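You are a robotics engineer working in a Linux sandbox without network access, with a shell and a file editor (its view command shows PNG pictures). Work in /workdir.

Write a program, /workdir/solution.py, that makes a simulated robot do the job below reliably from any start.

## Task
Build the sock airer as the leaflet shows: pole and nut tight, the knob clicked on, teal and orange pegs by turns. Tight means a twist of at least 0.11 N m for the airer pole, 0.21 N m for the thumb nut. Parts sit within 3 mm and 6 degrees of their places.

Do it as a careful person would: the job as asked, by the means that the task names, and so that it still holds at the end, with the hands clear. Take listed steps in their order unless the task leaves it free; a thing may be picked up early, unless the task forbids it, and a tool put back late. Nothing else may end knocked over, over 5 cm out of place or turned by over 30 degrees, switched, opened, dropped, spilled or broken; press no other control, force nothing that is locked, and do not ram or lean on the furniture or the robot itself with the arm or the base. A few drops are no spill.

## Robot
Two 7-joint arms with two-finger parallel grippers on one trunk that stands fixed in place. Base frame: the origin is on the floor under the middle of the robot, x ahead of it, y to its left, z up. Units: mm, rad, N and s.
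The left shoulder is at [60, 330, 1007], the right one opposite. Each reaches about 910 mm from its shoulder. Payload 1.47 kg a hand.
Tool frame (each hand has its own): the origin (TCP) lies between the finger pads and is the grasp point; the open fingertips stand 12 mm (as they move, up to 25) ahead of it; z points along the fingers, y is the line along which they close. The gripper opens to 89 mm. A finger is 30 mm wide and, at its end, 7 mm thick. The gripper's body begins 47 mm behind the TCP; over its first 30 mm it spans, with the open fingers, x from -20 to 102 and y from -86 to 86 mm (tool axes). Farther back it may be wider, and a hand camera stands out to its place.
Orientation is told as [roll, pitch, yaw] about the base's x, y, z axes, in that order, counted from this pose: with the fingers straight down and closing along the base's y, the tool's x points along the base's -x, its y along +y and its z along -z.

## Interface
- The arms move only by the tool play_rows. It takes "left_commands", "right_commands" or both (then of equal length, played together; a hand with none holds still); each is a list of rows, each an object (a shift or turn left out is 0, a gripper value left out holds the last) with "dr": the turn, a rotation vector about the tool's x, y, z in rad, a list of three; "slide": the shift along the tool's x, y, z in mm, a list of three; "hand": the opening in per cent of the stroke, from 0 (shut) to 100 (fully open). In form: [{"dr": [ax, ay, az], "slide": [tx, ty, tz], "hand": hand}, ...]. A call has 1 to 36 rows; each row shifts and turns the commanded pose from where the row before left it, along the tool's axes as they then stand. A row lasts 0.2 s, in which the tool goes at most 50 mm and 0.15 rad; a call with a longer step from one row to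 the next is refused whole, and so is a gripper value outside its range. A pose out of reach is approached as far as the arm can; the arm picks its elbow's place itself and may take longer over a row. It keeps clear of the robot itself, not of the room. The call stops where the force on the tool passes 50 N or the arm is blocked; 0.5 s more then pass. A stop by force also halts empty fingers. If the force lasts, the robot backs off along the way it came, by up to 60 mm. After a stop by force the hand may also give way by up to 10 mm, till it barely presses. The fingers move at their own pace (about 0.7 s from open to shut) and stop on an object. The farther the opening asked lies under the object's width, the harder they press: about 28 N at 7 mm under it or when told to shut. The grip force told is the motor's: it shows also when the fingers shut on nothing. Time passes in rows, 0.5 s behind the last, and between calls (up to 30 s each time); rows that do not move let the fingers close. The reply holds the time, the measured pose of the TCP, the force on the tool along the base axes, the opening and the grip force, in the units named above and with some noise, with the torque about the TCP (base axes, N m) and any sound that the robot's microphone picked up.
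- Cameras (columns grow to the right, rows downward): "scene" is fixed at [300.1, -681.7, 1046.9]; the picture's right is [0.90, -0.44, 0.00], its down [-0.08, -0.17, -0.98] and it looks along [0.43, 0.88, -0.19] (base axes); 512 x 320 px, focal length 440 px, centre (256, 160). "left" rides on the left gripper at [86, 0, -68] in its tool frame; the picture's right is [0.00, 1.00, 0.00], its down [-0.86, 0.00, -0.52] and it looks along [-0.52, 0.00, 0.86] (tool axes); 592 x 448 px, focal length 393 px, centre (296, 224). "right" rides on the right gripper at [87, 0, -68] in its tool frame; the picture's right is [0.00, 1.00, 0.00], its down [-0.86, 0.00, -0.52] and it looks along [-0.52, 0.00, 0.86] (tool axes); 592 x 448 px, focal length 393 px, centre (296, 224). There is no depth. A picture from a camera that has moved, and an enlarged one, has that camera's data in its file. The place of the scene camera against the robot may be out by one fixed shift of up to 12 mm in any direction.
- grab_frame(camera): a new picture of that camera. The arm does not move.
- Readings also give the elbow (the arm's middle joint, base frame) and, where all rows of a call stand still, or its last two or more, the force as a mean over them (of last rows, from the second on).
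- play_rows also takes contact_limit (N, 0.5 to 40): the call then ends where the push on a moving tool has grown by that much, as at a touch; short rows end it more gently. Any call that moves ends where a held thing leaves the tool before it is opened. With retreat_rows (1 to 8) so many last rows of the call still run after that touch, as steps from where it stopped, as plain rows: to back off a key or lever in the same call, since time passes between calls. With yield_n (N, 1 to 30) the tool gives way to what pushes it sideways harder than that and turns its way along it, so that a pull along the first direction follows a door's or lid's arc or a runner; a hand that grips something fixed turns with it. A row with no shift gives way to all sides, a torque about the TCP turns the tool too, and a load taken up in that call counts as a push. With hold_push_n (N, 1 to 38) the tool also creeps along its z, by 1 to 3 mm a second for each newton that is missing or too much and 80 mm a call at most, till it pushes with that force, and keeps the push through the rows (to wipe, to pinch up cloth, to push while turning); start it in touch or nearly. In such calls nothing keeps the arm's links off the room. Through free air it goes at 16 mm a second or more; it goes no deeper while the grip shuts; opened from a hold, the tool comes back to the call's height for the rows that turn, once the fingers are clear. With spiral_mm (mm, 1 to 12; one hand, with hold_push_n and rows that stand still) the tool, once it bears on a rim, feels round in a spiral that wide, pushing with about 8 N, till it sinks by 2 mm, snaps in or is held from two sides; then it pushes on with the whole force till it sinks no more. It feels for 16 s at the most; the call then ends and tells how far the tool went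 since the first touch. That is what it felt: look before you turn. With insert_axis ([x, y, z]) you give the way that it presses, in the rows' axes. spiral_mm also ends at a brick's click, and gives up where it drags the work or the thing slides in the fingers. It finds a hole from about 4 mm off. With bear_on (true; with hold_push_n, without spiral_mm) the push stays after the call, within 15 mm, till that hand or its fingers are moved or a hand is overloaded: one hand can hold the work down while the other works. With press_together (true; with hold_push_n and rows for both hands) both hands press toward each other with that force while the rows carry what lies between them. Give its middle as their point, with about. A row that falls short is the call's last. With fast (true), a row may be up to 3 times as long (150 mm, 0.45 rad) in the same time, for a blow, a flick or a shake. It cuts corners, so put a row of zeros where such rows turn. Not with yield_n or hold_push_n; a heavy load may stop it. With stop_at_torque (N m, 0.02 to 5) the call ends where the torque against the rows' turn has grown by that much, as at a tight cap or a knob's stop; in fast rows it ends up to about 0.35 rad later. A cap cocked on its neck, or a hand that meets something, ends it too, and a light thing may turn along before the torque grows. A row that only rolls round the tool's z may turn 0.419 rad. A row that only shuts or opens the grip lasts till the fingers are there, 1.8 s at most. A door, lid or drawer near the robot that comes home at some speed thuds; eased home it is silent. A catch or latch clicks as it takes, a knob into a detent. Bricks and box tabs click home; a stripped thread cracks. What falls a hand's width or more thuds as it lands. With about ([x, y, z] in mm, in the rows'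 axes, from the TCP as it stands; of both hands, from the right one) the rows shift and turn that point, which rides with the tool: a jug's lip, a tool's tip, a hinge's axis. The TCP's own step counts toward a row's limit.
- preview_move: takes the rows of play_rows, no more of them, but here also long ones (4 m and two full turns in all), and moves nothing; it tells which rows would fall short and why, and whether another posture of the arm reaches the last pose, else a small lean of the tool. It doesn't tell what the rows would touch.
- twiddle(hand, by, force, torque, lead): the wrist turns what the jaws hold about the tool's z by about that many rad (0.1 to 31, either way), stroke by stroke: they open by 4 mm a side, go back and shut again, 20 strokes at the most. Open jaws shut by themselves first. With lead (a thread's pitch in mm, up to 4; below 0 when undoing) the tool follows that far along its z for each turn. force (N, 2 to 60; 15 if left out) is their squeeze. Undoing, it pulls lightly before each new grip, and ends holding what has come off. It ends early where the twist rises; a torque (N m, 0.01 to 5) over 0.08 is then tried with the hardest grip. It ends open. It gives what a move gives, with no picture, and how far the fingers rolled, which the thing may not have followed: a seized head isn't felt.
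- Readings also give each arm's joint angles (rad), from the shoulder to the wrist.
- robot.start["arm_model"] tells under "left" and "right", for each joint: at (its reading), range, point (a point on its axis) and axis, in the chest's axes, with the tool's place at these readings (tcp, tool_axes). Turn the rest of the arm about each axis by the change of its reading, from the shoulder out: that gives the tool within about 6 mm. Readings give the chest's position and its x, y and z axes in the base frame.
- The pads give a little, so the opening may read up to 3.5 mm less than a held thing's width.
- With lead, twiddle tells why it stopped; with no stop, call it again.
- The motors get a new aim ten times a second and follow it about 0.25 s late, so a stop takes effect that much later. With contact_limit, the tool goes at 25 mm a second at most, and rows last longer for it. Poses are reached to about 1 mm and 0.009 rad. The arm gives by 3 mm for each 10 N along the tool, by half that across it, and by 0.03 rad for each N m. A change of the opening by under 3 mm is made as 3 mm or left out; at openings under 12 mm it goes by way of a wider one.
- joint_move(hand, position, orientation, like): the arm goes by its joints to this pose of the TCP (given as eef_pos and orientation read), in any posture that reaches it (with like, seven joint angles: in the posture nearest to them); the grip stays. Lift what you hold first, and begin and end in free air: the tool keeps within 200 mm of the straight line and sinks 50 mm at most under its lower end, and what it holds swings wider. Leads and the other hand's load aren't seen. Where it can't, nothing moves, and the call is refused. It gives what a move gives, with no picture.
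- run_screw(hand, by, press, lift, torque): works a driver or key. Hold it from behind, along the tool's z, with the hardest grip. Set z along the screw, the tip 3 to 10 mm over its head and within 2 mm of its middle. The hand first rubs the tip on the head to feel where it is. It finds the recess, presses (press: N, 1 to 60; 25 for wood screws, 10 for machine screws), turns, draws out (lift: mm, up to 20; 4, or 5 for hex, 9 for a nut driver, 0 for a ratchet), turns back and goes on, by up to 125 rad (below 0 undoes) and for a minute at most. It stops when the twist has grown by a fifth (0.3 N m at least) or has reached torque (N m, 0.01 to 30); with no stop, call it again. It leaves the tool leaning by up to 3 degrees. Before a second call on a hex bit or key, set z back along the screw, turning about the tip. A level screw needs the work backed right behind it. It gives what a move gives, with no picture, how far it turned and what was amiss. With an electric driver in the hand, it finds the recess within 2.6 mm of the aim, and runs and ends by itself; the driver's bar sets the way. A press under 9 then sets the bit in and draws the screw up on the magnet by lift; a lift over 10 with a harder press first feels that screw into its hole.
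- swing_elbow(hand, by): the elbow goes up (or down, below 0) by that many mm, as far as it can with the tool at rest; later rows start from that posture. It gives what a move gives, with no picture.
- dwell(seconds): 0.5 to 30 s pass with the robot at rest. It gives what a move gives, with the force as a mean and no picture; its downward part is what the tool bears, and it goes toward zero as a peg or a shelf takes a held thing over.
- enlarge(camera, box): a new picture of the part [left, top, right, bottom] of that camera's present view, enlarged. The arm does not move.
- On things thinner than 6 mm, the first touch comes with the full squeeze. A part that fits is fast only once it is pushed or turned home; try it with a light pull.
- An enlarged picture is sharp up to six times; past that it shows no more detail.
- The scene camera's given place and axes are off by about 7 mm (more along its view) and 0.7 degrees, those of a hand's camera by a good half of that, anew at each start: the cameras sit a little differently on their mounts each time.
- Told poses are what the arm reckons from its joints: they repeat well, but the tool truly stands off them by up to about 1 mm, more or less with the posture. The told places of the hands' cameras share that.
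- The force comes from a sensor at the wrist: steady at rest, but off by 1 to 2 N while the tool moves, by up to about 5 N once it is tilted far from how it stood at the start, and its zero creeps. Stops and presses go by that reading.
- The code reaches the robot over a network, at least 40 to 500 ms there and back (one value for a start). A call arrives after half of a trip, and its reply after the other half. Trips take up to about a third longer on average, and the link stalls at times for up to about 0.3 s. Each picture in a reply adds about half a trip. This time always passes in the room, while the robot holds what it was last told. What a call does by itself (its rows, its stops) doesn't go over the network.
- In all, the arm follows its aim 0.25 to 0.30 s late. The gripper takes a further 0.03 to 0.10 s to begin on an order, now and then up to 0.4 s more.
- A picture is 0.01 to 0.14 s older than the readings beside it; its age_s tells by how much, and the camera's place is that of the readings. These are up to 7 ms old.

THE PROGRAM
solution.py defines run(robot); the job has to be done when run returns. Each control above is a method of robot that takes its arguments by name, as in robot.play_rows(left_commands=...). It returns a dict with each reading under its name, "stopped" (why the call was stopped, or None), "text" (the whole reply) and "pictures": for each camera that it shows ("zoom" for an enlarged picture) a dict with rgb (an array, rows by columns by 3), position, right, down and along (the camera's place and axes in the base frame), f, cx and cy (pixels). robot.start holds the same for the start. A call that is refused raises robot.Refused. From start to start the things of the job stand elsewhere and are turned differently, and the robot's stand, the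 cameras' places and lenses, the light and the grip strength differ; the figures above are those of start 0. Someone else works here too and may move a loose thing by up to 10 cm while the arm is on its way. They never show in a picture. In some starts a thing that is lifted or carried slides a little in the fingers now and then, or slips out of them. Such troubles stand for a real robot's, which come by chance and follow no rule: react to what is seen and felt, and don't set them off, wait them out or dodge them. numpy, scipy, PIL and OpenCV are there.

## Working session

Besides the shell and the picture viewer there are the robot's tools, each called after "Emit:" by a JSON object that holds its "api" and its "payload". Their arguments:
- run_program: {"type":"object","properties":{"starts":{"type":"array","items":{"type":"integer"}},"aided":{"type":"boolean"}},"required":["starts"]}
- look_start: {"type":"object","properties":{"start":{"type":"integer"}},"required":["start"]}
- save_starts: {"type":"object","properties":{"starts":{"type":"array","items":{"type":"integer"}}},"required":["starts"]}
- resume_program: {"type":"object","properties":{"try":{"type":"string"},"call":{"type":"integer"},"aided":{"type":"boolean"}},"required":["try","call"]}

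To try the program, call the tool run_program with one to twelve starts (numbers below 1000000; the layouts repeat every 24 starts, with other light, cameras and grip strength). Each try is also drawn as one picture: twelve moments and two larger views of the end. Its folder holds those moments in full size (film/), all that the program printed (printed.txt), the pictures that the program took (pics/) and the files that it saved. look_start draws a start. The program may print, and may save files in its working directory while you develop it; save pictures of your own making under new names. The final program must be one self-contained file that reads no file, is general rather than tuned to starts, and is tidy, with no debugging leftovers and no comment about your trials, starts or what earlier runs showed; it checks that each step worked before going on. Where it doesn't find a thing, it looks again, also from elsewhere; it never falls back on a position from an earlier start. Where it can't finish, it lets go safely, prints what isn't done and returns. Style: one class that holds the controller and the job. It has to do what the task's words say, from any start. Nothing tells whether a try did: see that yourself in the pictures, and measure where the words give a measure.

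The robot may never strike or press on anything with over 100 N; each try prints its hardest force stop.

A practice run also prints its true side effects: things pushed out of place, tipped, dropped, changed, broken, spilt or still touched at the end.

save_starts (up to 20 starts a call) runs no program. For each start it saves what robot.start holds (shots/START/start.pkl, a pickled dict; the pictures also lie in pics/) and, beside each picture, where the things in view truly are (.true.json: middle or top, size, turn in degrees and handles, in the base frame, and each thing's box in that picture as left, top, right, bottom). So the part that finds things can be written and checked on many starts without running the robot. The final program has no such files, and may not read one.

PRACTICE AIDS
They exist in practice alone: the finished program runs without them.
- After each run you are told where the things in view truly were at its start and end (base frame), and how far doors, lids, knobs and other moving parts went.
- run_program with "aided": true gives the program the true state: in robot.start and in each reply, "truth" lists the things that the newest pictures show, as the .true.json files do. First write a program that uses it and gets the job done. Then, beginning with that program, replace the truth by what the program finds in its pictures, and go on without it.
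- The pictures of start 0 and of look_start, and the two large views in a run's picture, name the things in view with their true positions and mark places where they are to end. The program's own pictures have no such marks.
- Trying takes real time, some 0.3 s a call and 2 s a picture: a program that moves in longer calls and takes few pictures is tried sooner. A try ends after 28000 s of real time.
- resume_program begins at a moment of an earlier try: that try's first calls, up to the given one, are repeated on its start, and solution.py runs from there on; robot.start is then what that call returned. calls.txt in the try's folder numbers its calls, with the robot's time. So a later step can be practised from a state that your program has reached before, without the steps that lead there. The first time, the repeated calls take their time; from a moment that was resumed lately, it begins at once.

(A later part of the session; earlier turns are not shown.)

```bash
cd /workdir && cat dev/p1_geom.py dev/p2_vision.py
```

```text
"""Builds the sock airer: foot, pole, bush, hub, six arms, disc, nut, knob and six pegs."""
from collections import Counter
from contextlib import suppress
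from itertools import product
from types import SimpleNamespace

import cv2
import numpy as np
from scipy.ndimage import gaussian_filter1d
from scipy.spatial.transform import Rotation

UP = np.array([0.0, 0.0, 1.0])
UPRIGHT = np.eye(3)
HANDS = ("left", "right")
OTHER = {"left": "right", "right": "left"}
TABLE, TABLE_EDGE = 740.0, 490.0

# The arm: shoulder to wrist when stretched, and where the wrist lies from the TCP.
ARM_SPAN, WRIST_BACK, WRIST_ASIDE = 649.0, 247.0, 76.0
PLAIN_POSTURE = [0.0, 0.0, 0.0, 1.5, 0.0, 1.0, 0.0]
STROKE = 88.8
LOOK_DOWN = 0.544  # with the tool leaning by this, its camera looks straight down
FINGERS_DOWN = np.diag([1.0, -1.0, -1.0])
TOLD_ZERO = np.diag([-1.0, 1.0, -1.0])


# ---------------------------------------------------------------- geometry

def rot(vector):
    return Rotation.from_rotvec(np.asarray(vector, float)).as_matrix()


def rotvec(matrix):
    return Rotation.from_matrix(matrix).as_rotvec()


def yawed(angle):
    return rot(np.multiply.outer(angle, UP))


def unit(vector):
    vector = np.asarray(vector, float)
    return vector / (np.linalg.norm(vector, axis=-1, keepdims=True) + 1e-12)


def toward(angle):
    return np.array([np.cos(angle), np.sin(angle), 0.0])


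def bearing(vector):
    return float(np.arctan2(vector[1], vector[0]))


def wrap(angle, period=2 * np.pi):
    return (angle + period / 2) % period - period / 2


def level(point, z):
    return np.array([point[0], point[1], z], float)


def apart(a, b):
    """Distance seen from above."""
    return float(np.hypot(a[0] - b[0], a[1] - b[1]))


def swing(a, b):
    """The shortest turn, as a rotation vector, that takes direction a to direction b."""
    axis = np.cross(a, b)
    return unit(axis) * np.arctan2(np.linalg.norm(axis), np.dot(a, b))


def attitude(heading, lean=0.0, lean_to=None):
    """Tool axes: fingers down, camera toward heading, then leaning so that the fingers point toward lean_to."""
    lean_to = heading if lean_to is None else lean_to
    return rot(-lean * toward(lean_to + np.pi / 2)) @ yawed(heading) @ FINGERS_DOWN


def heading_and_lean(axes):
    """The heading of tool axes, and their lean as a rotation vector counted from that heading."""
    lean = swing(-UP, axes[:, 2])
    heading = bearing((rot(-lean) @ axes)[:, 0])
    return heading, yawed(-heading) @ lean


def wrist_point(shoulder, position, axes):
    behind = position - WRIST_BACK * axes[:, 2]
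    aside = shoulder - behind
    return behind + WRIST_ASIDE * unit(aside - (aside @ axes[:, 2]) * axes[:, 2])


def forearm_gaps(points, shoulder, position, axes):
    """Each point's distance from the wrist and forearm, with the elbow straight ahead of the shoulder or swung out."""
    gaps = []
    for anchor in (shoulder, shoulder + [130, 170 * np.sign(shoulder[1]), 150]):
        wrist = wrist_point(anchor, position, axes)
        along = np.clip((points - wrist) @ unit(anchor - wrist), 0, 400)
        gaps.append(np.linalg.norm(points - wrist - np.outer(along, unit(anchor - wrist)), axis=1)
                    - np.interp(along, [0, 150], [58, 75]))
    return np.minimum(*gaps)


def spare_reach(shoulder, position, axes):
    return ARM_SPAN - np.linalg.norm(wrist_point(shoulder, position, axes) - shoulder)


def within_reach(shoulder, position, axes, spare=5.0):
    """The position, drawn toward the shoulder as far as the arm needs."""
    while spare_reach(shoulder, position, axes) < spare and apart(position, shoulder) > 300:
        position = position + 2.0 * toward(bearing(shoulder - position))
    return position


def tip_ahead(width):
    """How far the fingertips stand ahead of the TCP at that opening."""
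    return np.sqrt(55.0 ** 2 - (width / 2 - 8.9) ** 2) - 29.5


def gripper_boxes(width):
    """The hand with its camera and wrist, as boxes in the tool's axes."""
    tip = tip_ahead(width)
    fingers = [[(-half, half), sorted((side * width / 2, side * (width / 2 + thick))), (tip - end, tip - start)]
               for side in (-1, 1)
               for half, thick, start, end in ((15.5, 7, 0, 12), (15.5, 13, 12, 42), (16, 24, 42, 58), (20, 48, 58, 95))]
    body = [[(-21, 29), (-51, 51), (-80, -44)], [(-38, 38), (-51, 51), (-152, -80)], [(-57, -32), (-18, 18), (-122, -81)],
            [(72, 114), (-22, 22), (-108, -60)], [(37, 82), (-10, 10), (-135, -92)], [(-40, 40), (-40, 40), (-290, -152)]]
    return np.array(fingers + body, float)


def box_cloud(boxes, step):
    """Points all through the boxes."""
    grids = [np.meshgrid(*(np.linspace(a, b, int(np.ceil((b - a) / step)) + 1) for a, b in box)) for box in boxes]
    return np.vstack([np.stack(grid, -1).reshape(-1, 3) for grid in grids])


def box_gaps(points, origin, axes, boxes):
    """Each point's distance from the nearest of the boxes."""
    local = ((points - origin) @ axes)[:, None]
    outside = np.maximum(np.maximum(boxes[..., 0] - local, local - boxes[..., 1]), 0)
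    return np.sqrt(np.einsum("pbk,pbk->pb", outside, outside).min(axis=1))


def lowest(origin, axes, boxes):
    return origin[2] + np.min(boxes * axes[2][:, None], axis=2).sum(axis=1).min()


def over_table(points):
    """The height of the lowest point that doesn't hang past the table's front edge."""
    return points[points[:, 0] > TABLE_EDGE, 2].min(initial=points[:, 2].max()) - TABLE


def peril(places):
    """A measure of how likely a part is to go over the table's edge if it is lost somewhere on a way through the places."""
    reach = 40 + 0.5 * (places[1:, 2] - TABLE)
    return np.linalg.norm(np.diff(places, axis=0), axis=1) @ np.exp((TABLE_EDGE - places[1:, 0]) / reach) / 100


def screened(eye, points, origin, axes, boxes):
    """Which points the boxes hide from the eye."""
    start, way = (eye - origin) @ axes, ((points - eye) @ axes)[:, None, :, None]
    cuts = (boxes - start[:, None]) / np.where(np.abs(way) < 1e-9, 1e-9, way)
    enter, leave = cuts.min(axis=3).max(axis=2), cuts.max(axis=3).min(axis=2)
    return np.any((enter < leave) & (enter < 0.995) & (leave > 0), axis=1)


def cheapest(options, surcharge):
    """Of pairs (cost, option), the one that costs least together with its surcharge, which is slow to work out."""
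    best = np.inf, None
    for cost, option in sorted(options, key=lambda pair: pair[0]):
        if cost >= best[0]:
            break
        best = min(best, (cost + surcharge(option), option), key=lambda pair: pair[0])
    return best


# ---------------------------------------------------------------- the parts
# A part's origin is the middle of its lowest face (an arm's: the tip of its tenon), z points up.
# An outline is a table of edge samples: point, tangent, outward normal, and the sign of the
# brightness step along the normal (0 where either may occur).

SOCKET, SOCKET_RADIUS, HUB_HEIGHT = 10.5, 20.0, 24.0
ARM_LENGTH, ARM_HEIGHT, TENON = 95.0, 30.0, 18.0
POLE_LENGTH, PEG_SHANK = 186.0, 57.0
PITCH = 1.25
THREAD = {"pole": 3.5, "nut": 7.5}  # how far above its seat a threaded part rests before it is turned
PEGS = ("orange peg", "teal peg")
TWO_FACED = ("bush", "disc")  # the same either way up


def circle(radius, z, count, sign=0, x=0.0):
    a = (np.arange(count) + 0.5) * 2 * np.pi / count
    c, s, o = np.cos(a), np.sin(a), np.zeros(count)
    return np.c_[x + radius * c, radius * s, o + z, -s, c, o, c, s, o, o + sign]


def segment(a, b, normal, count, sign=0):
    a, b = np.array(a, float), np.array(b, float)
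    along = np.linspace(0, 1, count)[:, None]
    return np.c_[a + along * (b - a), np.tile(np.r_[unit(b - a), normal, sign], (count, 1))]


def placed(outline, axes, origin=0.0):
    return np.c_[outline[:, :3] @ axes.T + origin, outline[:, 3:6] @ axes.T, outline[:, 6:9] @ axes.T, outline[:, 9]]


def turned_outline(part, eye):
    """The silhouette of a turned part, and its marked creases, as seen from the point eye."""
    radii, heights = np.array(part.profile, float).T
    rims = [circle(r, z, int(np.clip(5 * r, 32, 90))) for r, z in part.profile + part.bore]
    distance = np.hypot(eye[0], eye[1])
    for (r0, z0), (r1, z1) in zip(part.profile, part.profile[1:]):
        if z1 - z0 > 4 and r0 == r1 and distance > r0:
            count = int((z1 - z0) * distance / np.linalg.norm(eye - z1 * UP) / 1.5) + 2
            for side in (-1, 1):
                out = toward(bearing(eye) + side * np.arccos(r0 / distance))
                rims.append(segment(r0 * out + (z0 + 1) * UP, r0 * out + (z1 - 1) * UP, out, min(count, 30)))
    creases = [circle(r, z, int(np.clip(5 * r, 32, 90)), sign) for r, z, sign in part.creases]
    is_rim = np.arange(sum(map(len, rims + creases))) < sum(map(len, rims))
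    outline = np.vstack(rims + creases)
    points = outline[:, :3]
    hole = max([r for r, _ in part.bore], default=-1.0)

    def pierces(steps):
        probe = points[:, None] + unit(eye - points)[:, None] * steps[:, None]
        r, z = np.hypot(probe[..., 0], probe[..., 1]), probe[..., 2]
        body = (r < np.interp(z, heights, radii) - 0.02) & (z > 0.02) & (z < heights[-1] - 0.02)
        if part.bore:
            body &= (r > hole + 0.02) & ((r > hole + 1) | ((z > part.bore[0][1]) & (z < part.bore[-1][1])))
        return body.any(axis=1)

    in_front = pierces(np.geomspace(0.3, 1.2 * max(heights[-1], 2 * radii.max()), 40))
    return outline[~in_front & ~(is_rim & pierces(-np.geomspace(0.3, 2.0, 4)))]


def hub_outline():
    half, inset = SOCKET / 2, SOCKET / 2 - 1.2
    sides = [segment((s * half, -inset, 0), (s * half, inset, 0), (s, 0, 0), 4, 1) for s in (-1, 1)]
    sides += [segment((-inset, s * half, 0), (inset, s * half, 0), (0, s, 0), 4, 1) for s in (-1, 1)]
    socket = placed(np.vstack(sides), UPRIGHT, np.array([SOCKET_RADIUS, 0, HUB_HEIGHT]))
    rims = [circle(29.5, HUB_HEIGHT, 60), circle(5.5, HUB_HEIGHT, 16, 1)]
    return np.vstack(rims + [placed(socket, yawed(k * np.pi / 3)) for k in range(6)])


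def arm_outline(eye=None):
    """The top of an arm, and its tenon where the eye looks at that end."""
    ring = circle(10.95, ARM_HEIGHT - 0.3, 48, x=ARM_LENGTH)
    edges = [ring[ring[:, 0] > ARM_LENGTH - 8], circle(7.2, ARM_HEIGHT, 32, 1, ARM_LENGTH)]
    edges += [segment((-3, 4.8 * s, ARM_HEIGHT - 0.3), (82, 4.8 * s, ARM_HEIGHT - 0.3), (0, s, 0), 24) for s in (-1, 1)]
    edges.append(segment((-4.7, -3.5, ARM_HEIGHT - 0.3), (-4.7, 3.5, ARM_HEIGHT - 0.3), (-1, 0, 0), 10))
    if eye is not None and eye[0] < -20:
        edges += [segment((-4.8, 4.9 * s, 4), (-4.8, 4.9 * s, ARM_HEIGHT - 2), (0, s, 0), 12) for s in (-1, 1)]
        edges.append(segment((-5, -3.5, 2), (-5, 3.5, 2), (-1, 0, 0), 10))
    return np.vstack(edges)


def tumbled_arm_outline(eye):
    """The edges of an arm as seen from any side."""
    top, side = ARM_HEIGHT - 0.2, 4.8
    corners = np.array([(85, 0, top), (-side, 0, top), (-side, 0, 1), (side, 0, 1), (side, 0, TENON + 0.2), (85, 0, TENON + 0.2)])
    across = np.array([0, side, 0])
    edges = [segment(a + s * across, b + s * across, (0, s, 0), int(np.linalg.norm(b - a) / 4) + 4)[1:-1]
             for a, b in zip(corners, corners[1:]) for s in (-1, 1)]
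    edges += [segment(corner - across, corner + across, UP, 7)[1:-1] for corner in corners[1:4]]
    ring = SimpleNamespace(profile=[(10.9, 0), (10.9, 12)], bore=[(6.5, 0), (6.5, 12)], creases=[])
    centre = np.array([ARM_LENGTH, 0, TENON])
    ring = placed(turned_outline(ring, eye - centre), UPRIGHT, centre)[::2]
    outline = np.vstack(edges + [ring[ring[:, 0] > 86]])
    return outline[~screened(eye, outline[:, :3], 0.0, UPRIGHT, PARTS["arm"].boxes[:2] * 0.97 + 0.3)]


def outline_of(kind, eye, tumbled=False):
    """The edges of a part as seen from the point eye, in the part's axes. A tumbled part may show any side."""
    if kind == "arm":
        return tumbled_arm_outline(eye) if tumbled else arm_outline(eye)
    if kind == "hub" and eye[2] > HUB_HEIGHT + 20 * tumbled:
        return np.vstack([hub_outline(), turned_outline(PARTS[kind], eye)]) if tumbled else hub_outline()
    return turned_outline(PARTS[kind], eye)


def spots(radius, z, count=8, x=0.0):
    return circle(radius, z, count, x=x)[:, :3]


def turned_part(profile, bore=(), creases=(), **facts):
    """A part of revolution. shell: points all over it; boxes: boxes that hold it."""
    steps = list(zip(profile, profile[1:] + [(0.0, profile[-1][1])]))
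    shell = [spots(r, z, int(r) + 4) for a, b in steps
             for r, z in np.linspace(a, b, int(np.hypot(a[0] - b[0], a[1] - b[1]) / 7) + 1, endpoint=False)]
    boxes = [[(-r * c, r * c), (-r * s, r * s), (a[1], b[1])] for a, b in steps if b[1] - a[1] > 0.3
             for r in [max(a[0], b[0])] for c, s in ((1, 0.42), (0.8, 0.8), (0.42, 1))]
    return SimpleNamespace(profile=list(profile), bore=list(bore), creases=list(creases), height=profile[-1][1],
                           radius=max(r for r, _ in profile), shell=np.vstack(shell), boxes=np.array(boxes), **facts)


def peg_part(colour):
    return turned_part([(4.5, 0), (5.6, 2), (5.6, 56.9), (7.2, 57), (9, 58.6), (9, 69.6), (7.4, 73.6)],
                       creases=[(7.4, 73.6, 0)], count=3, rest=744.0, colour=colour, paint=spots(4, 73.6),
                       template=circle(9, 66, 24), width=18.0, play=10.0, bite=60.0, leans=(0.55, 0.7, 0.4, 0.85))


# count, rest: how many there are, and the height of their origin as they are laid out.
# colour, paint, template: the colour seen at the paint points, and the edges to search for.
# width, play, bite, leans: the width in the jaws, how much wider they open, the height at which
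# the fingers end, and the leans of the tool that suit, best first.
PARTS = {
    "foot": turned_part(
        [(68, 0), (70, 2), (70, 9), (9, 17.9), (4, 18), (4, 30.5), (3, 32)], creases=[(3, 32, 0)],
        count=1, rest=TABLE, colour="white", paint=spots(59, 11, 13), template=circle(70, 8, 60),
        width=8.0, play=28.0, bite=20.5, leans=(0.0, 0.2, 0.4, 0.6)),
    "pole": turned_part(
        [(9, 0), (9, 104), (5, 104.01), (5, 159.3), (4, 160), (4, 184.5), (3, POLE_LENGTH)],
        creases=[(3, POLE_LENGTH, 0)], count=1, rest=748.0, colour="white",
        paint=np.outer(np.arange(15, 100, 12), UP),
        template=np.vstack([segment((0, r * s, a), (0, r * s, b), (0, s, 0), n) for s in (-1, 1)
                            for r, a, b, n in ((9, 4, 100, 16), (5, 125, 158, 4))]
                           + [np.roll(circle(9, 0, 24), 5, axis=0)[:10]]),
        width=10.0, play=26.0, bite=120.0, leans=(0.65, 0.8, 0.9, 1.0)),
    "bush": turned_part(
        [(15.5, 0), (16, 0.5), (16, 9.5), (15.5, 10)], bore=[(5.5, 1), (5.5, 9)],
        count=1, rest=748.0, colour="dark", paint=spots(11, 10),
        template=np.vstack([circle(16, 9.5, 36), circle(6, 10, 8)]),
        width=32.0, play=14.0, bite=2.2, leans=(0.75, 0.6, 0.9, 1.0)),
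    "hub": turned_part(
        [(29.5, 0), (29.5, HUB_HEIGHT)], count=1, rest=TABLE, colour="wood", paint=spots(11, HUB_HEIGHT),
< truncated lines 325-356 >
...y: boxes about the middle of the parts on them, x along their row.
SUPPORTS = {
    ("arm",): [[(-124, 124), (13, 21), (-1, 18)], [(-124, 124), (70.5, 78.5), (-1, 18)], [(-118, 118), (-10, 78), (-7, -1)]],
    PEGS: [[(-60, 60), (-36, 36), (-4, 32)]],
    ("pole", "bush", "disc"): [[(-94, 94), (-35, 35), (-8, 0)], [(62, 68), (-3, 3), (0, 14)]],
}


def grasp(kind, lean):
    """The tool's position and axes, in the part's axes, as it holds the part."""
    part = PARTS[kind]
    tip = tip_ahead(part.width)
    if kind == "arm":
        return np.array([26.0, 0.0, part.bite + tip]), attitude(np.pi)
    axes = attitude(0.0, lean)
    on_axis, corner = axes @ [-15.5 * min(1.0, lean / 0.75), 0, tip], axes @ [-15.5, 0, tip]
    return np.array([-on_axis[0], 0.0, part.bite - corner[2]]), axes


# ---------------------------------------------------------------- pictures

def make_view(picture, mount, fingers=None, gain=1.0):
    """A picture with its camera and the hand in it; mount is the camera's true shift and turn from the told place."""
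    u, _, vt = np.linalg.svd(np.array([picture["right"], picture["down"], picture["along"]], float).T)
    axes = u @ vt
    return SimpleNamespace(image=cv2.GaussianBlur(np.float32(gain * picture["rgb"]), (0, 0), 0.8),
                           position=np.asarray(picture["position"], float) + axes @ mount[:3],
                           axes=axes @ rot(mount[3:]), focal=float(picture["f"]),
                           centre=np.array([picture["cx"], picture["cy"]], float), fingers=fingers, maps={})


def project(view, points):
    local = (np.asarray(points, float) - view.position) @ view.axes
    return view.centre + view.focal * local[..., :2] / np.maximum(local[..., 2:], 1e-3)


def on_level(view, pixels, z):
    flat = (np.asarray(pixels, float) - view.centre) / view.focal
    sight = np.concatenate([flat, np.ones_like(flat[..., :1])], axis=-1) @ view.axes.T
    return view.position + sight * (z - view.position[2]) / sight[..., 2:]


def in_picture(view, pixels, margin=3.0):
    height, width = view.image.shape[:2]
    return np.all((pixels > margin) & (pixels < [width - margin, height - margin]), axis=-1)


def pixel_size(view, point):
    """Millimetres a pixel at that point."""
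    return float((np.asarray(point) - view.position) @ view.axes[:, 2]) / view.focal


def sample(image, pixels):
    shape, count = pixels.shape[:-1], pixels.size // 2
    grid = np.zeros((count // 1000 + 1, 1000, 2), np.float32)
    grid.reshape(-1, 2)[:count] = np.clip(pixels.reshape(-1, 2) - 0.5, -9, 9999)
    values = cv2.remap(image, grid, None, cv2.INTER_LINEAR, borderMode=cv2.BORDER_CONSTANT)
    return values.reshape((-1,) + image.shape[2:])[:count].reshape(shape + image.shape[2:])


def exposure(view):
    """The gain that brings a dim picture of the table up to a fair brightness."""
    pixels = project(view, grid_around((720, 100, TABLE), (200, 400), 10))
    return max(1.0, 105 / (1 + float(np.median(sample(view.image, pixels[in_picture(view, pixels)])[:, 1]))))


def colour_map(view, colour):
    """How well each pixel fits a named colour, from 0 to 1."""
    if colour not in view.maps:
        def over(values, low, high):
            return np.clip((values - low) / (high - low), 0, 1)

        logs = np.log(view.image + 6)
        red, blue, green = logs[..., 0] - logs[..., 1], logs[..., 2] - logs[..., 1], view.image[..., 1]
        neutral = over(np.abs(red), 0.24, 0.15) * over(blue, 0.17, 0.09) * over(blue, -0.3, -0.2)
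        view.maps[colour] = np.asarray({
            "white": lambda: neutral * over(green, 55, 80),
            "dark": lambda: over(np.abs(red), 0.3, 0.18) * over(np.abs(blue), 0.3, 0.18) * over(green, 150, 110),
            "wood": lambda: np.maximum(over(view.image.min(axis=2), 238, 248), over(red, 0.48, 0.38) * over(green, 45, 70)
                                       * over(red - blue + 0.12 * over(green, 240, 252), 0.1, 0.22)),
            "brass": lambda: np.maximum(over(blue, -0.2, -0.4) * over(red, 0.48, 0.36),
                                        over(green, 170, 210) * over(blue, 0.08, 0.02) * over(red, 0.3, 0.2)),
            "red": lambda: over(red, 0.35, 0.6) * over(blue, -0.3, -0.15),
            "orange": lambda: (over(red + 0.4 * over(green, 150, 240), 0.3, 0.45)
                               * over(blue - 0.08 * over(green, 190, 240), -0.3, -0.5)),
            "teal": lambda: over(red, -0.3, -0.5) * over(blue, 0.24, 0.14),
        }[colour](), np.float32)
    return view.maps[colour]


def direction_map(view, blur):
    """Edge directions as doubled angles, of length near 1 on clear edges and near 0 elsewhere."""
    key = round(blur, 1)
    if key not in view.maps:
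        logs = cv2.GaussianBlur(np.log(view.image + 10), (0, 0), blur)
        gx, gy = (cv2.Sobel(logs, cv2.CV_32F, *order, scale=(blur + 0.8) / 8) for order in ((1, 0), (0, 1)))
        xx, yy, xy = (gx * gx).sum(2), (gy * gy).sum(2), (gx * gy).sum(2)
        view.maps[key] = np.dstack([xx - yy, 2 * xy]) / (xx + yy + 0.07 ** 2)[..., None]
    return view.maps[key]


def match(view, template, places, axes, step):
    """How well the template's edges are seen at each of the poses."""
    size = pixel_size(view, places.mean(0) + axes[0] @ template[:, :3].mean(0))
    field = direction_map(view, max(0.6, 0.55 * step / size))
    scores = []
    for start in range(0, len(places), 2000):
        turn, shift = axes[start:start + 2000].transpose(0, 2, 1), places[start:start + 2000, None]
        at = project(view, template[:, :3] @ turn + shift)
        t = unit(project(view, (template[:, :3] + 0.1 * template[:, 3:6]) @ turn + shift) - at)
        seen = sample(field, at)
        scores.append(np.mean(seen[..., 0] * (t[..., 1] ** 2 - t[..., 0] ** 2) - seen[..., 1] * 2 * t[..., 0] * t[..., 1], 1))
    return np.concatenate(scores)


def grid_around(centre, half, step):
    half = np.broadcast_to(half, 2)
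    x, y = np.meshgrid(*(np.arange(-np.floor(h / step), np.floor(h / step) + 0.5) * step for h in half))
    return np.asarray(centre, float) + np.c_[x.ravel(), y.ravel(), np.zeros(x.size)]


def spot(view, kind, centre, half, step=2.0, least=0.45):
    """Upright parts of that kind around centre and at its height, best first, as (score, place, yaw)."""
    part = PARTS[kind]
    places = grid_around(centre, half, step)
    colour = colour_map(view, part.colour)
    places = places[sample(colour, project(view, places[:, None] + part.paint[:2])).max(1) > 0.3]
    if kind in ("arm", "hub"):
        yaws = np.arange(0, 2 * np.pi, 0.04) if kind == "arm" else np.arange(0, np.pi / 3, 0.07)
        paint = part.paint @ yawed(yaws).transpose(0, 2, 1)
        painted = np.array([sample(colour, project(view, places[:, None] + points)).mean(1) for points in paint])
        turn, index = np.nonzero(painted > (0.85 if kind == "arm" else 0.55))
        places, angles, painted = places[index], yaws[turn], painted[turn, index]
    else:
        painted = sample(colour, project(view, places[:, None] + part.paint)).mean(1)
        places, painted = places[painted > 0.55], painted[painted > 0.55]
        angles = np.arctan2(*(view.position - places).T[1::-1])
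    if not len(places):
        return []
    scores = match(view, part.template, places, yawed(angles), step) * np.minimum(painted + 0.2, 1)
    found = []
    while scores.max() >= least and len(found) < part.count + 4:
        best = int(scores.argmax())
        found.append((float(scores[best]), places[best], float(angles[best])))
        scores = np.where(np.linalg.norm(places - places[best], axis=1) < 17, -1, scores)
    return found


def arm_yaws(view, centre, least):
    """The directions in which fitted arms are seen round centre, with at least that score."""
    yaws = np.linspace(0, 2 * np.pi, 720, endpoint=False)
    template = arm_outline()[arm_outline()[:, 0] > 12]
    scores = match(view, template, centre + SOCKET_RADIUS * yawed(yaws)[:, :, 0], yawed(yaws), 2.5).reshape(6, -1)
    best = np.square(np.maximum(scores, 0)).sum(0).argmax()
    return yaws.reshape(6, -1)[scores[:, best] > least, best]


def peg_in(view, arm):
    """The kind of peg that covers a fitted arm's eye, if any. An orange one is told by how it differs from the arm's wood."""
    head, bar = (project(view, spots(r, z, x=x) @ arm.axes.T + arm.place) for r, z, x in ((4, 47, ARM_LENGTH), (3, 30, 60)))
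    if sample(colour_map(view, "teal"), head).mean() > 0.35:
        return "teal peg"
    red, _, blue = sample(view.image, head).mean(0) / sample(view.image, bar).mean(0)
    return "orange peg" if red + 0.15 * sample(colour_map(view, "orange"), head).mean() > 0.95 and blue < 0.8 else None


def find_edges(view, outline, reach):
    """For each sample of an outline, the picture's edge within reach (mm) of it."""
    points = outline[:, :3]
    at = project(view, points)
    along = unit(project(view, points + 0.05 * outline[:, 3:6]) - at)
    across = np.c_[along[:, 1], -along[:, 0]]
    across *= np.where(np.sum(across * (project(view, points + 0.05 * outline[:, 6:9]) - at), 1) < 0, -1, 1)[:, None]
    size = ((points - view.position) @ view.axes[:, 2]) / view.focal
    span = max(2.5, reach / np.median(size))
    offsets = np.arange(-np.ceil(span) - 4, np.ceil(span) + 4.1, 0.5)
    lines = at[:, None] + across[:, None] * offsets[:, None]
    profile = np.mean([sample(view.image, lines + k * along[:, None]) for k in (-1.5, 0, 1.5)], axis=0)
    slope = 2 * gaussian_filter1d(profile, 1.6, axis=1, order=1)
    strength = np.linalg.norm(slope, axis=2) / np.sqrt(3) * (outline[:, 9:] * slope.sum(2) >= 0)
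    peak = (strength >= np.roll(strength, 1, 1)) & (strength >= np.roll(strength, -1, 1)) & (np.abs(offsets) <= span)
    best = np.clip((strength * peak * (1 - 0.6 * (offsets / span) ** 2)).argmax(1), 1, len(offsets) - 2)
    rows = np.arange(len(best))
    a, b, c = (strength[rows, best + k] for k in (-1, 0, 1))
    offset = offsets[best] + 0.5 * np.clip(0.5 * (a - c) / np.minimum(a - 2 * b + c, -1e-6), -1, 1)
    pixels = at + across * offset[:, None]
    inside = in_picture(view, at) & in_picture(view, pixels, 5)
    clear = inside & peak[rows, best] & (b > 1.0 + 0.012 * profile[rows, best].mean(1))
    return SimpleNamespace(pixels=pixels, across=across, size=size, inside=inside, clear=clear)


def edge_errors(view, points, edges):
    return (np.sum((project(view, points) - edges.pixels) * edges.across, 1) * edges.size)[edges.clear]


def solve(errors, spread, tolerance, start=None, rounds=4):
    """Robust least squares for unknowns that are expected within spread of zero (0: fixed)."""
    spread = np.asarray(spread, float)
    free = np.flatnonzero(spread)
    x = np.zeros(len(spread)) if start is None else start.copy()
    for _ in range(rounds):
        r = errors(x)
        if not len(r):
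            break
        jacobian = np.stack([(errors(x + 1e-4 * spread * (np.arange(len(x)) == i)) - r) / 1e-4 for i in free], 1)
        weight = 1 / (1 + (r / tolerance) ** 2) ** 2 / 0.2 ** 2
        normal = jacobian.T @ (jacobian * weight[:, None]) + np.eye(len(free))
        x[free] -= spread[free] * np.linalg.solve(normal, jacobian.T @ (weight * r) + x[free] / spread[free])
    return x


def fit(views, kind, place, axes, search, spread, frame=UPRIGHT, pivot=None, bodies=(), tumbled=False):
    """Finds a part near a pose and moves its outline onto the edges in the pictures.

    search and spread are shifts along and turns about the axes of frame: how far to search,
    and how far the pose may then still change. The bodies may hide some of the part.
    """
    pivot = place if pivot is None else pivot

    def pose(x):
        turn = rot(x[..., 3:] @ frame.T)
        return pivot + turn @ (place - pivot) + x[..., :3] @ frame.T, turn @ axes

    def visible(x):
        p, r = pose(x)
        seen = []
        for view in views:
            outline = outline_of(kind, r.T @ (view.position - p), tumbled)
            points = outline[:, :3] @ r.T + p
            hidden = [screened(view.position, points + (2.0 if tumbled else 0.3) * UP, *body) for body in [view.fingers, *bodies]]
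            outline = outline[in_picture(view, project(view, points)) & ~np.any(hidden, axis=0)]
            seen += [SimpleNamespace(view=view, outline=outline)] if len(outline) >= 12 else []
        return seen

    def errors(x):
        p, r = pose(x)
        return np.concatenate([edge_errors(s.view, s.outline[:, :3] @ r.T + p, s.edges) for s in seen])

    nothing = SimpleNamespace(place=place, axes=axes, support=0.0, count=0)
    seen = visible(np.zeros(6))
    if not seen:
        return nothing
    lever = np.percentile(np.linalg.norm(seen[0].outline[:, :3] @ axes.T + place - pivot, axis=1), 90)
    step = max(0.8, 0.12 * max(search[:3]), (3 if tumbled else 2) * max(pixel_size(s.view, pivot) for s in seen))
    steps = np.repeat([step, 1.3 * step / lever], 3)
    ranges = [np.arange(-np.floor(half / s), np.floor(half / s) + 0.5) * s for half, s in zip(search, steps)]
    trials = np.stack(np.meshgrid(*ranges), axis=-1).reshape(-1, 6)
    scores = np.mean([match(s.view, s.outline[::len(s.outline) // 90 + 1], *pose(trials), step) for s in seen], axis=0)
    x = trials[np.argmax(scores - 0.03 * np.linalg.norm(trials / (np.asarray(search) + 1e-9), axis=1))]
    for reach in (3.0, 2.5, 2.0, 1.5, 1.2) if tumbled else (1.3 * step, 0.8 * step, 0.5, 0.35):
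        seen = visible(x)
        if not seen:
            return nothing
        for s in seen:
            s.edges = find_edges(s.view, placed(s.outline, *pose(x)[::-1]), reach)
        size = max(np.median(s.edges.size) for s in seen)
        x = solve(errors, spread, max(0.6 * reach, 0.8 * size), x)
    close = np.sum(np.abs(errors(x)) < max(0.8 if tumbled else 0.25, 0.7 * size))
    count = sum(len(s.outline) for s in seen)
    place, axes = pose(x)
    return SimpleNamespace(place=place, axes=axes, support=close / count, count=count, seen=seen)


def fit_mount(sightings):
    """A camera's true shift and turn, from fits of the hub in pictures that were taken as told."""
    yaws = [bearing(found.axes[:, 0]) for found in sightings]
    yaws = [yaw - wrap(yaw - yaws[0], np.pi / 3) for yaw in yaws]

    def errors(x):
        return np.concatenate([
            edge_errors(SimpleNamespace(position=s.view.position + s.view.axes @ x[:3], axes=s.view.axes @ rot(x[3:6]),
                                        focal=s.view.focal, centre=s.view.centre),
                        s.outline[:, :3] @ yawed(yaw + x[9]).T + level(sightings[0].place, TABLE) + x[6:9], s.edges)
            for found, yaw in zip(sightings, yaws) for s in found.seen])

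    spread = [8, 8, 15, 0.02, 0.02, 0.02, 20, 20, 0.1, 0.1]
    x = None
    for tolerance in (30, 3, 0.5):
        x = solve(errors, spread, tolerance, x)
    return x[:6], float(np.percentile(np.abs(errors(x)), 85))
```

```bash
cd /workdir && sed -n 148,188p dev/p2_vision.py; cat dev/p2b_stray.py
```

```text
        template=np.vstack([circle(16, 9.5, 36), circle(6, 10, 8)]),
        width=32.0, play=14.0, bite=2.2, leans=(0.75, 0.6, 0.9, 1.0)),
    "hub": turned_part(
        [(29.5, 0), (29.5, HUB_HEIGHT)], count=1, rest=TABLE, colour="wood", paint=spots(11, HUB_HEIGHT),
        template=hub_outline()[::2], width=59.0, play=14.0, bite=4.0, leans=(0.6, 0.75, 0.45, 0.9)),
    "arm": SimpleNamespace(
        count=6, rest=747.0, colour="wood", paint=np.array([[x, 0, ARM_HEIGHT] for x in range(0, 85, 12)], float),
        template=arm_outline()[::2], width=10.0, play=14.0, bite=20.0, leans=(0.0,), height=ARM_HEIGHT, radius=11.0,
        shell=np.vstack([[(x, y, z) for x in np.arange(-5, 86, 6) for y in (-5, 5) for z in (TENON, ARM_HEIGHT)],
                         spots(11, ARM_HEIGHT, 12, ARM_LENGTH), spots(11, TENON, 12, ARM_LENGTH), spots(7, 0, 4)]),
        boxes=np.array([[(-5, 85), (-5, 5), (TENON, ARM_HEIGHT)], [(-5, 5), (-5, 5), (0, TENON)],
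                        [(84, 106), (-11, 11), (TENON, ARM_HEIGHT)]])),
    "disc": turned_part(
        [(25.2, 0), (26, 0.8), (26, 9.2), (25.2, 10)], bore=[(5.5, 1), (5.5, 9)], creases=[(6.5, 10, 0)],
        count=1, rest=748.0, colour="white", paint=spots(16, 10),
        template=np.vstack([circle(26, 9.5, 36), circle(5.7, 9, 12)]),
        width=52.0, play=14.0, bite=2.2, leans=(0.75, 0.6, 0.9, 1.0)),
    "nut": turned_part(
        [(8, 0), (8, 4.59), (14.9, 4.6), (14.9, 13.4), (14.3, 14)], bore=[(4.3, 0), (4.3, 14)],
        count=1, rest=TABLE, colour="brass", paint=spots(9, 14),
        template=np.vstack([circle(14.8, 14, 28), circle(4.3, 14, 12)]),
        width=30.5, play=14.0, bite=3.0, leans=(0.6, 0.75, 0.45, 0.9)),
    "knob": turned_part(
        [(8.6, 0), (8.6, 8.5), (11.2, 12), (12.2, 18), (12, 23.3), (8.4, 28), (3, 30.3)],
        count=1, rest=TABLE, colour="red", paint=spots(7, 20), template=circle(12.3, 20, 28),
        width=24.4, play=14.0, bite=7.0, leans=(0.3, 0.45, 0.15, 0.6, 0.75)),
    "teal peg": peg_part("teal"),
    "orange peg": peg_part("orange"),
}

# The height of each part's origin in the finished airer.
SEAT = {"foot": TABLE, "pole": 758.0, "bush": 863.0, "hub": 873.0, "arm": 879.0, "disc": 909.0, "nut": 919.0,
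        "knob": 935.0, "teal peg": 909.0 - PEG_SHANK, "orange peg": 909.0 - PEG_SHANK}
POLE_TIP = SEAT["pole"] + POLE_LENGTH

# The rack, the block and the tray: boxes about the middle of the parts on them, x along their row.
SUPPORTS = {
    ("arm",): [[(-124, 124), (13, 21), (-1, 18)], [(-124, 124), (70.5, 78.5), (-1, 18)], [(-118, 118), (-10, 78), (-7, -1)]],
    PEGS: [[(-60, 60), (-36, 36), (-4, 32)]],
    ("pole", "bush", "disc"): [[(-94, 94), (-35, 35), (-8, 0)], [(62, 68), (-3, 3), (0, 14)]],
}


# ---------------------------------------------------------------- parts that lie anyhow
# A skin is a table of surface samples: a point, and its normal times the area that it stands for.

def turned_skin(profile, count, x=0.0):
    """The skin of what a line of (radius, height) sweeps out round z."""
    a, b = np.array(profile[:-1], float), np.array(profile[1:], float)
    areas = np.r_[0, np.cumsum(np.pi * (a + b)[:, 0] * np.linalg.norm(b - a, axis=1))]
    piece, share = np.divmod(np.interp((np.arange(count) + 0.5) / count * areas[-1], areas, np.arange(len(areas))), 1)
    a, b, out = a[piece.astype(int)], b[piece.astype(int)], yawed(2.4 * np.arange(count))[:, :, 0]
    (r, z), (dr, dz) = (a + share[:, None] * (b - a)).T[..., None], unit(b - a).T[..., None]
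    return np.c_[r * out + z * UP + [x, 0, 0], (dz * out - dr * UP) * areas[-1] / count]


def beam_skin(start, end, across, count):
    """The skin of a beam's four sides; across holds its two half widths as vectors."""
    k, (u, v) = np.arange(count)[:, None], np.array(across, float)
    normal, aside = np.where(k % 2, u, v) * np.where(k % 4 < 2, 1, -1), np.where(k % 2, v, u)
    points = np.array(start) + (k + 0.5) / count * np.subtract(end, start) + normal + aside * (k * 0.618 % 1 * 2 - 1)
    return np.c_[points, unit(normal) * np.linalg.norm(aside, axis=1)[:, None] * 8 * np.linalg.norm(np.subtract(end, start)) / count]


def coats(kind):
    """A part's colours, each with the skin that has it."""
    part = PARTS[kind]
    if kind == "arm":
        ring = [(6.5, TENON), (11, TENON), (11, ARM_HEIGHT), (6.5, ARM_HEIGHT)]
        return [("wood", np.vstack([beam_skin((-5, 0, 24), (85, 0, 24), [(0, 5, 0), (0, 0, 6)], 60),
                                    beam_skin((0, 0, 0), (0, 0, TENON), [(0, 5, 0), (5, 0, 0)], 20),
                                    turned_skin(ring, 34, ARM_LENGTH)]))]
    profile = [(r, z) for r, z in part.profile if z <= 104]
    hole = part.bore[0][0] if part.bore else 0.0
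    profile = [(hole, 0.0)] + profile + [(hole, profile[-1][1])]
    if kind in PEGS:
        return [(part.colour, turned_skin(profile[3:], 34)), ("wood", turned_skin(profile[:4], 34))]
    return [(part.colour, turned_skin(profile, 89))]


def middle_of(kind):
    """The middle of a part's main colour."""
    return coats(kind)[0][1][:, :3].mean(0)


def covered(view, bodies):
    """Where the bodies, each given as origin, axes and boxes, appear in a picture."""
    mask = np.zeros(view.image.shape[:2], np.uint8)
    for origin, axes, boxes in bodies:
        for box in boxes + [-1.5, 1.5]:
            corners = box_cloud([box], np.ptp(box, axis=1).max()) @ axes.T + origin
            if np.min((corners - view.position) @ view.axes[:, 2]) > 10:
                cv2.fillConvexPoly(mask, cv2.convexHull(np.int32(project(view, corners))), 1)
    return mask > 0


def evidence(view, colour, radius, known):
    """Above 0 where a patch of that colour and about that radius stands out, below 0 where none does, 0 on known things."""
    span = radius / pixel_size(view, on_level(view, view.centre, TABLE))
    weights = {"wood": (2, 0.7, 0), "white": (5.5, 0, 0), "dark": (0, 0, -2.5), "teal": (-3, 3, 0)}.get(colour, (1, 0.5, -1.5))
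    contrast = cv2.morphologyEx(np.log(view.image + 8) @ np.float32(weights), cv2.MORPH_TOPHAT, np.ones((2 * int(span) + 1,) * 2))
    alike = [body for other, body in known if other == colour or other == "wood" and colour in ("white", "brass")]
    paint = colour_map(view, colour) * np.clip(contrast - 0.3, 0, 1) * ~covered(view, alike)
    crowded = np.clip(2.5 * cv2.GaussianBlur(paint, (0, 0), 2 * span) - 0.9, 0, 1)
    standing_out = 2 * paint * (1 - crowded) - 1
    unseen = covered(view, [body for _, body in known] + [view.fingers])
    return cv2.GaussianBlur(np.where(unseen, np.maximum(standing_out, 0), standing_out), (0, 0), 1.0)


def seek(views, kind, seeds, known):
    """Distinct poses with their middles near the seeds, in which a part covers most of its colours in the views."""
    skins, middle = coats(kind), middle_of(kind)
    maps = {colour: [evidence(view, colour, PARTS[kind].radius, known) for view in views] for colour, _ in skins}
    chance = np.random.default_rng(0)

    def worth(middles, axes):
        total = 0.0
        for colour, skin in skins:
            points = middles[:, None] + (skin[:, :3] - middle) @ axes.transpose(0, 2, 1)
            facing = [np.abs(np.einsum("pji,pj->pi", axes, unit(view.position - middles)) @ skin[:, 3:].T) for view in views]
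            seen = sum(np.sum(sample(field, project(view, points)) * weights, 1)
                       for view, field, weights in zip(views, maps[colour], facing))
            sunk = np.maximum(TABLE - 1 - points[..., 2].min(1), 0)
            total = total + 2 * seen / np.linalg.norm(skin[:, 3:], axis=1).sum() - 0.15 * sunk
        return total / len(skins)

    painted = sum(sample(field, project(view, seeds)) for view, field in zip(views, maps[skins[0][0]]))
    middles = np.repeat(seeds[np.argsort(-painted)[:1000]], 20, axis=0)
    axes = Rotation.from_quat(chance.normal(size=(len(middles), 4))).as_matrix()
    long, lever = (np.array([1.0, 0, 0]), 40.0) if kind == "arm" else (UP, max(PARTS[kind].height / 2, 15.0))
    for stride in np.geomspace(4.0, 0.5, 14):
        scores = worth(middles, axes)
        order = np.argsort(-scores)
        cells = np.round(np.c_[middles / 20, 1.5 * axes @ long, 1.2 * axes[:, :, 2]])[order]
        order = order[np.sort(np.unique(cells, axis=0, return_index=True)[1])[:int(40 * stride) + 20]]
        poses = [(scores[k], middles[k], axes[k]) for k in order]
        parents = np.resize(order, 2500)
        noise = chance.normal(size=(len(parents), 7)) * stride * (np.arange(len(parents)) >= len(order))[:, None]
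        middles = middles[parents] + 0.7 * noise[:, :3]
        axes = axes[parents] @ rot(noise[:, 3:6] / lever + 0.25 * noise[:, 6:] * long)
    return poses


def fit_tumbled(views, kind, starts, known):
    """Fits a part's edges from each (middle, axes), the likeliest also turned over and upright. Gives the best fit."""
    middle, bodies = middle_of(kind), [body for _, body in known if apart(body[0], starts[0][0]) < 300]
    search = [8, 2, 2, 0.3, 0, 0] if kind == "arm" else [3, 3, max(8, PARTS[kind].height / 6), 0, 0, 0.55 * (kind == "hub")]
    spread = [8, 8, 8, 0.2, 0.2, 0.2 * (kind in ("hub", "arm"))]

    def fit_from(pivot, axes):
        """A fit that has the part in the table or in the air loses support."""
        found = fit(views, kind, pivot - axes @ middle, axes, search, spread, axes, pivot, bodies, tumbled=True)
        shell = PARTS[kind].shell @ found.axes.T + found.place
        afloat = min([over_table(shell)] + [box_gaps(shell, *body).min() for body in bodies])
        found.support -= 0.03 * max(-1.5 - afloat, 0) + 0.01 * max(afloat - 5, 0)
        return found

    def merit(found):
        return (found.support - 0.5) * found.count if found.count else -np.inf

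    best = max((fit_from(*start) for start in starts), key=merit)
    again = [(best.place + best.axes @ middle, best.axes)]
    if kind != "arm":
        again += [(pivot, turned) for pivot, axes in again + starts[:1] for turned in (axes @ FINGERS_DOWN, UPRIGHT, FINGERS_DOWN)]
    return max([best] + [fit_from(*start) for start in again], key=merit)


def holds(kind):
    """Where the jaws can close on a part: a point, the line of closing and the width, in the part's axes."""
    part, (_, y, z) = PARTS[kind], UPRIGHT
    if kind == "arm":
        bar = [(np.array([x, 0, 24.0]), line, width) for x in (12, 26, 40, 54, 68) for line, width in ((y, 10.0), (z, 12.0))]
        return bar + [(np.array([ARM_LENGTH, rim, 24.0]), z, 12.0) for rim in (0, 8, -8)]
    rings = [(16, 11.2), (28, 11.2), (65, 18.0)] if kind in PEGS else {
        "pole": [(35, 18.0), (65, 18.0), (88, 18.0)], "nut": [(9.3, part.width)], "knob": [(19, part.width)]}.get(
        kind, [(part.height / 2, part.width)])
    ends = [(part.height / 2 * z, z, part.height)] if part.height < STROKE - 10 else []
    return [(height * z, toward(yaw), width) for height, width in rings for yaw in np.arange(12) * np.pi / 12] + ends


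def pinches(thing, floor):
    """Tool poses that hold a thing as it lies and stay above floor, as (cost, point held, position, axes, width, grasp).

    grasp is the tool's pose in the thing's axes once the pads have turned it square.
    """
    spindle = thing.axes[:, 0] if thing.kind == "arm" else UP
    skews = (0, 0.35, -0.35) if thing.kind == "arm" or abs(thing.axes[2, 2]) < 0.9 else (0,)
    for (point, line, width), roll in product(holds(thing.kind), skews):
        site, rolled = thing.place + thing.axes @ point, rot(roll * spindle) @ thing.axes
        line, boxes = rolled @ line, gripper_boxes(width + 5)
        for lean, across in product(np.arange(-1.2, 1.21, 0.15), (line, -line)) if abs(line[2]) < 0.45 else ():
            along = rot(lean * line) @ unit(line[2] * line - UP)
            axes = np.c_[np.cross(across, along), across, along]
            for rank, (aside, depth) in enumerate(((0, 8), (0, 5.5), (0, 3.5), (8, 3.5), (-8, 3.5), (13, 2.5), (-13, 2.5))):
                position = site + axes @ [aside, 0, depth - tip_ahead(width)]
                if lowest(position, axes, boxes[:8]) > floor + 1.2 and lowest(position, axes, boxes[8:]) > TABLE + 5:
                    yield ((lean / 0.6) ** 2 + (line[2] / 0.2) ** 2 + (roll / 0.1) ** 2 + 0.6 * rank, point, position, axes, width,
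                           (point + rolled.T @ (position - site), rolled.T @ axes))


def rests(kind, offset, turn, width):
    """Ways to lay down a part that the tool holds at offset and turn, as (cost, part's axes, height of its origin)."""
    over = unit([1e-3, 0, -1])
    if kind == "arm":
        ups = [(6, unit([-0.178, 0, 1])), (12, over), (12, UPRIGHT[1]), (12, -UPRIGHT[1])]
    else:
        ups = [(12, unit(level(-turn[:, 2], 0) + [1e-3, 0, 0]))]
        if PARTS[kind].height < 40:
            ups += [(0, UP), (0 if kind in TWO_FACED else 30, over)]
    for cost, up in ups:
        axes = rot(swing(up, UP))
        height = TABLE - np.min(PARTS[kind].shell @ up)
        drop = max(TABLE + 1 - lowest(axes @ offset + height * UP, axes @ turn, gripper_boxes(width)), 0)
        lean = np.arccos(np.clip(-turn[:, 2] @ up, -1, 1))
        yield cost + drop ** 2 + (lean / 0.6) ** 2 + (np.inf if lean > 1.25 else 0), axes, height + drop
```

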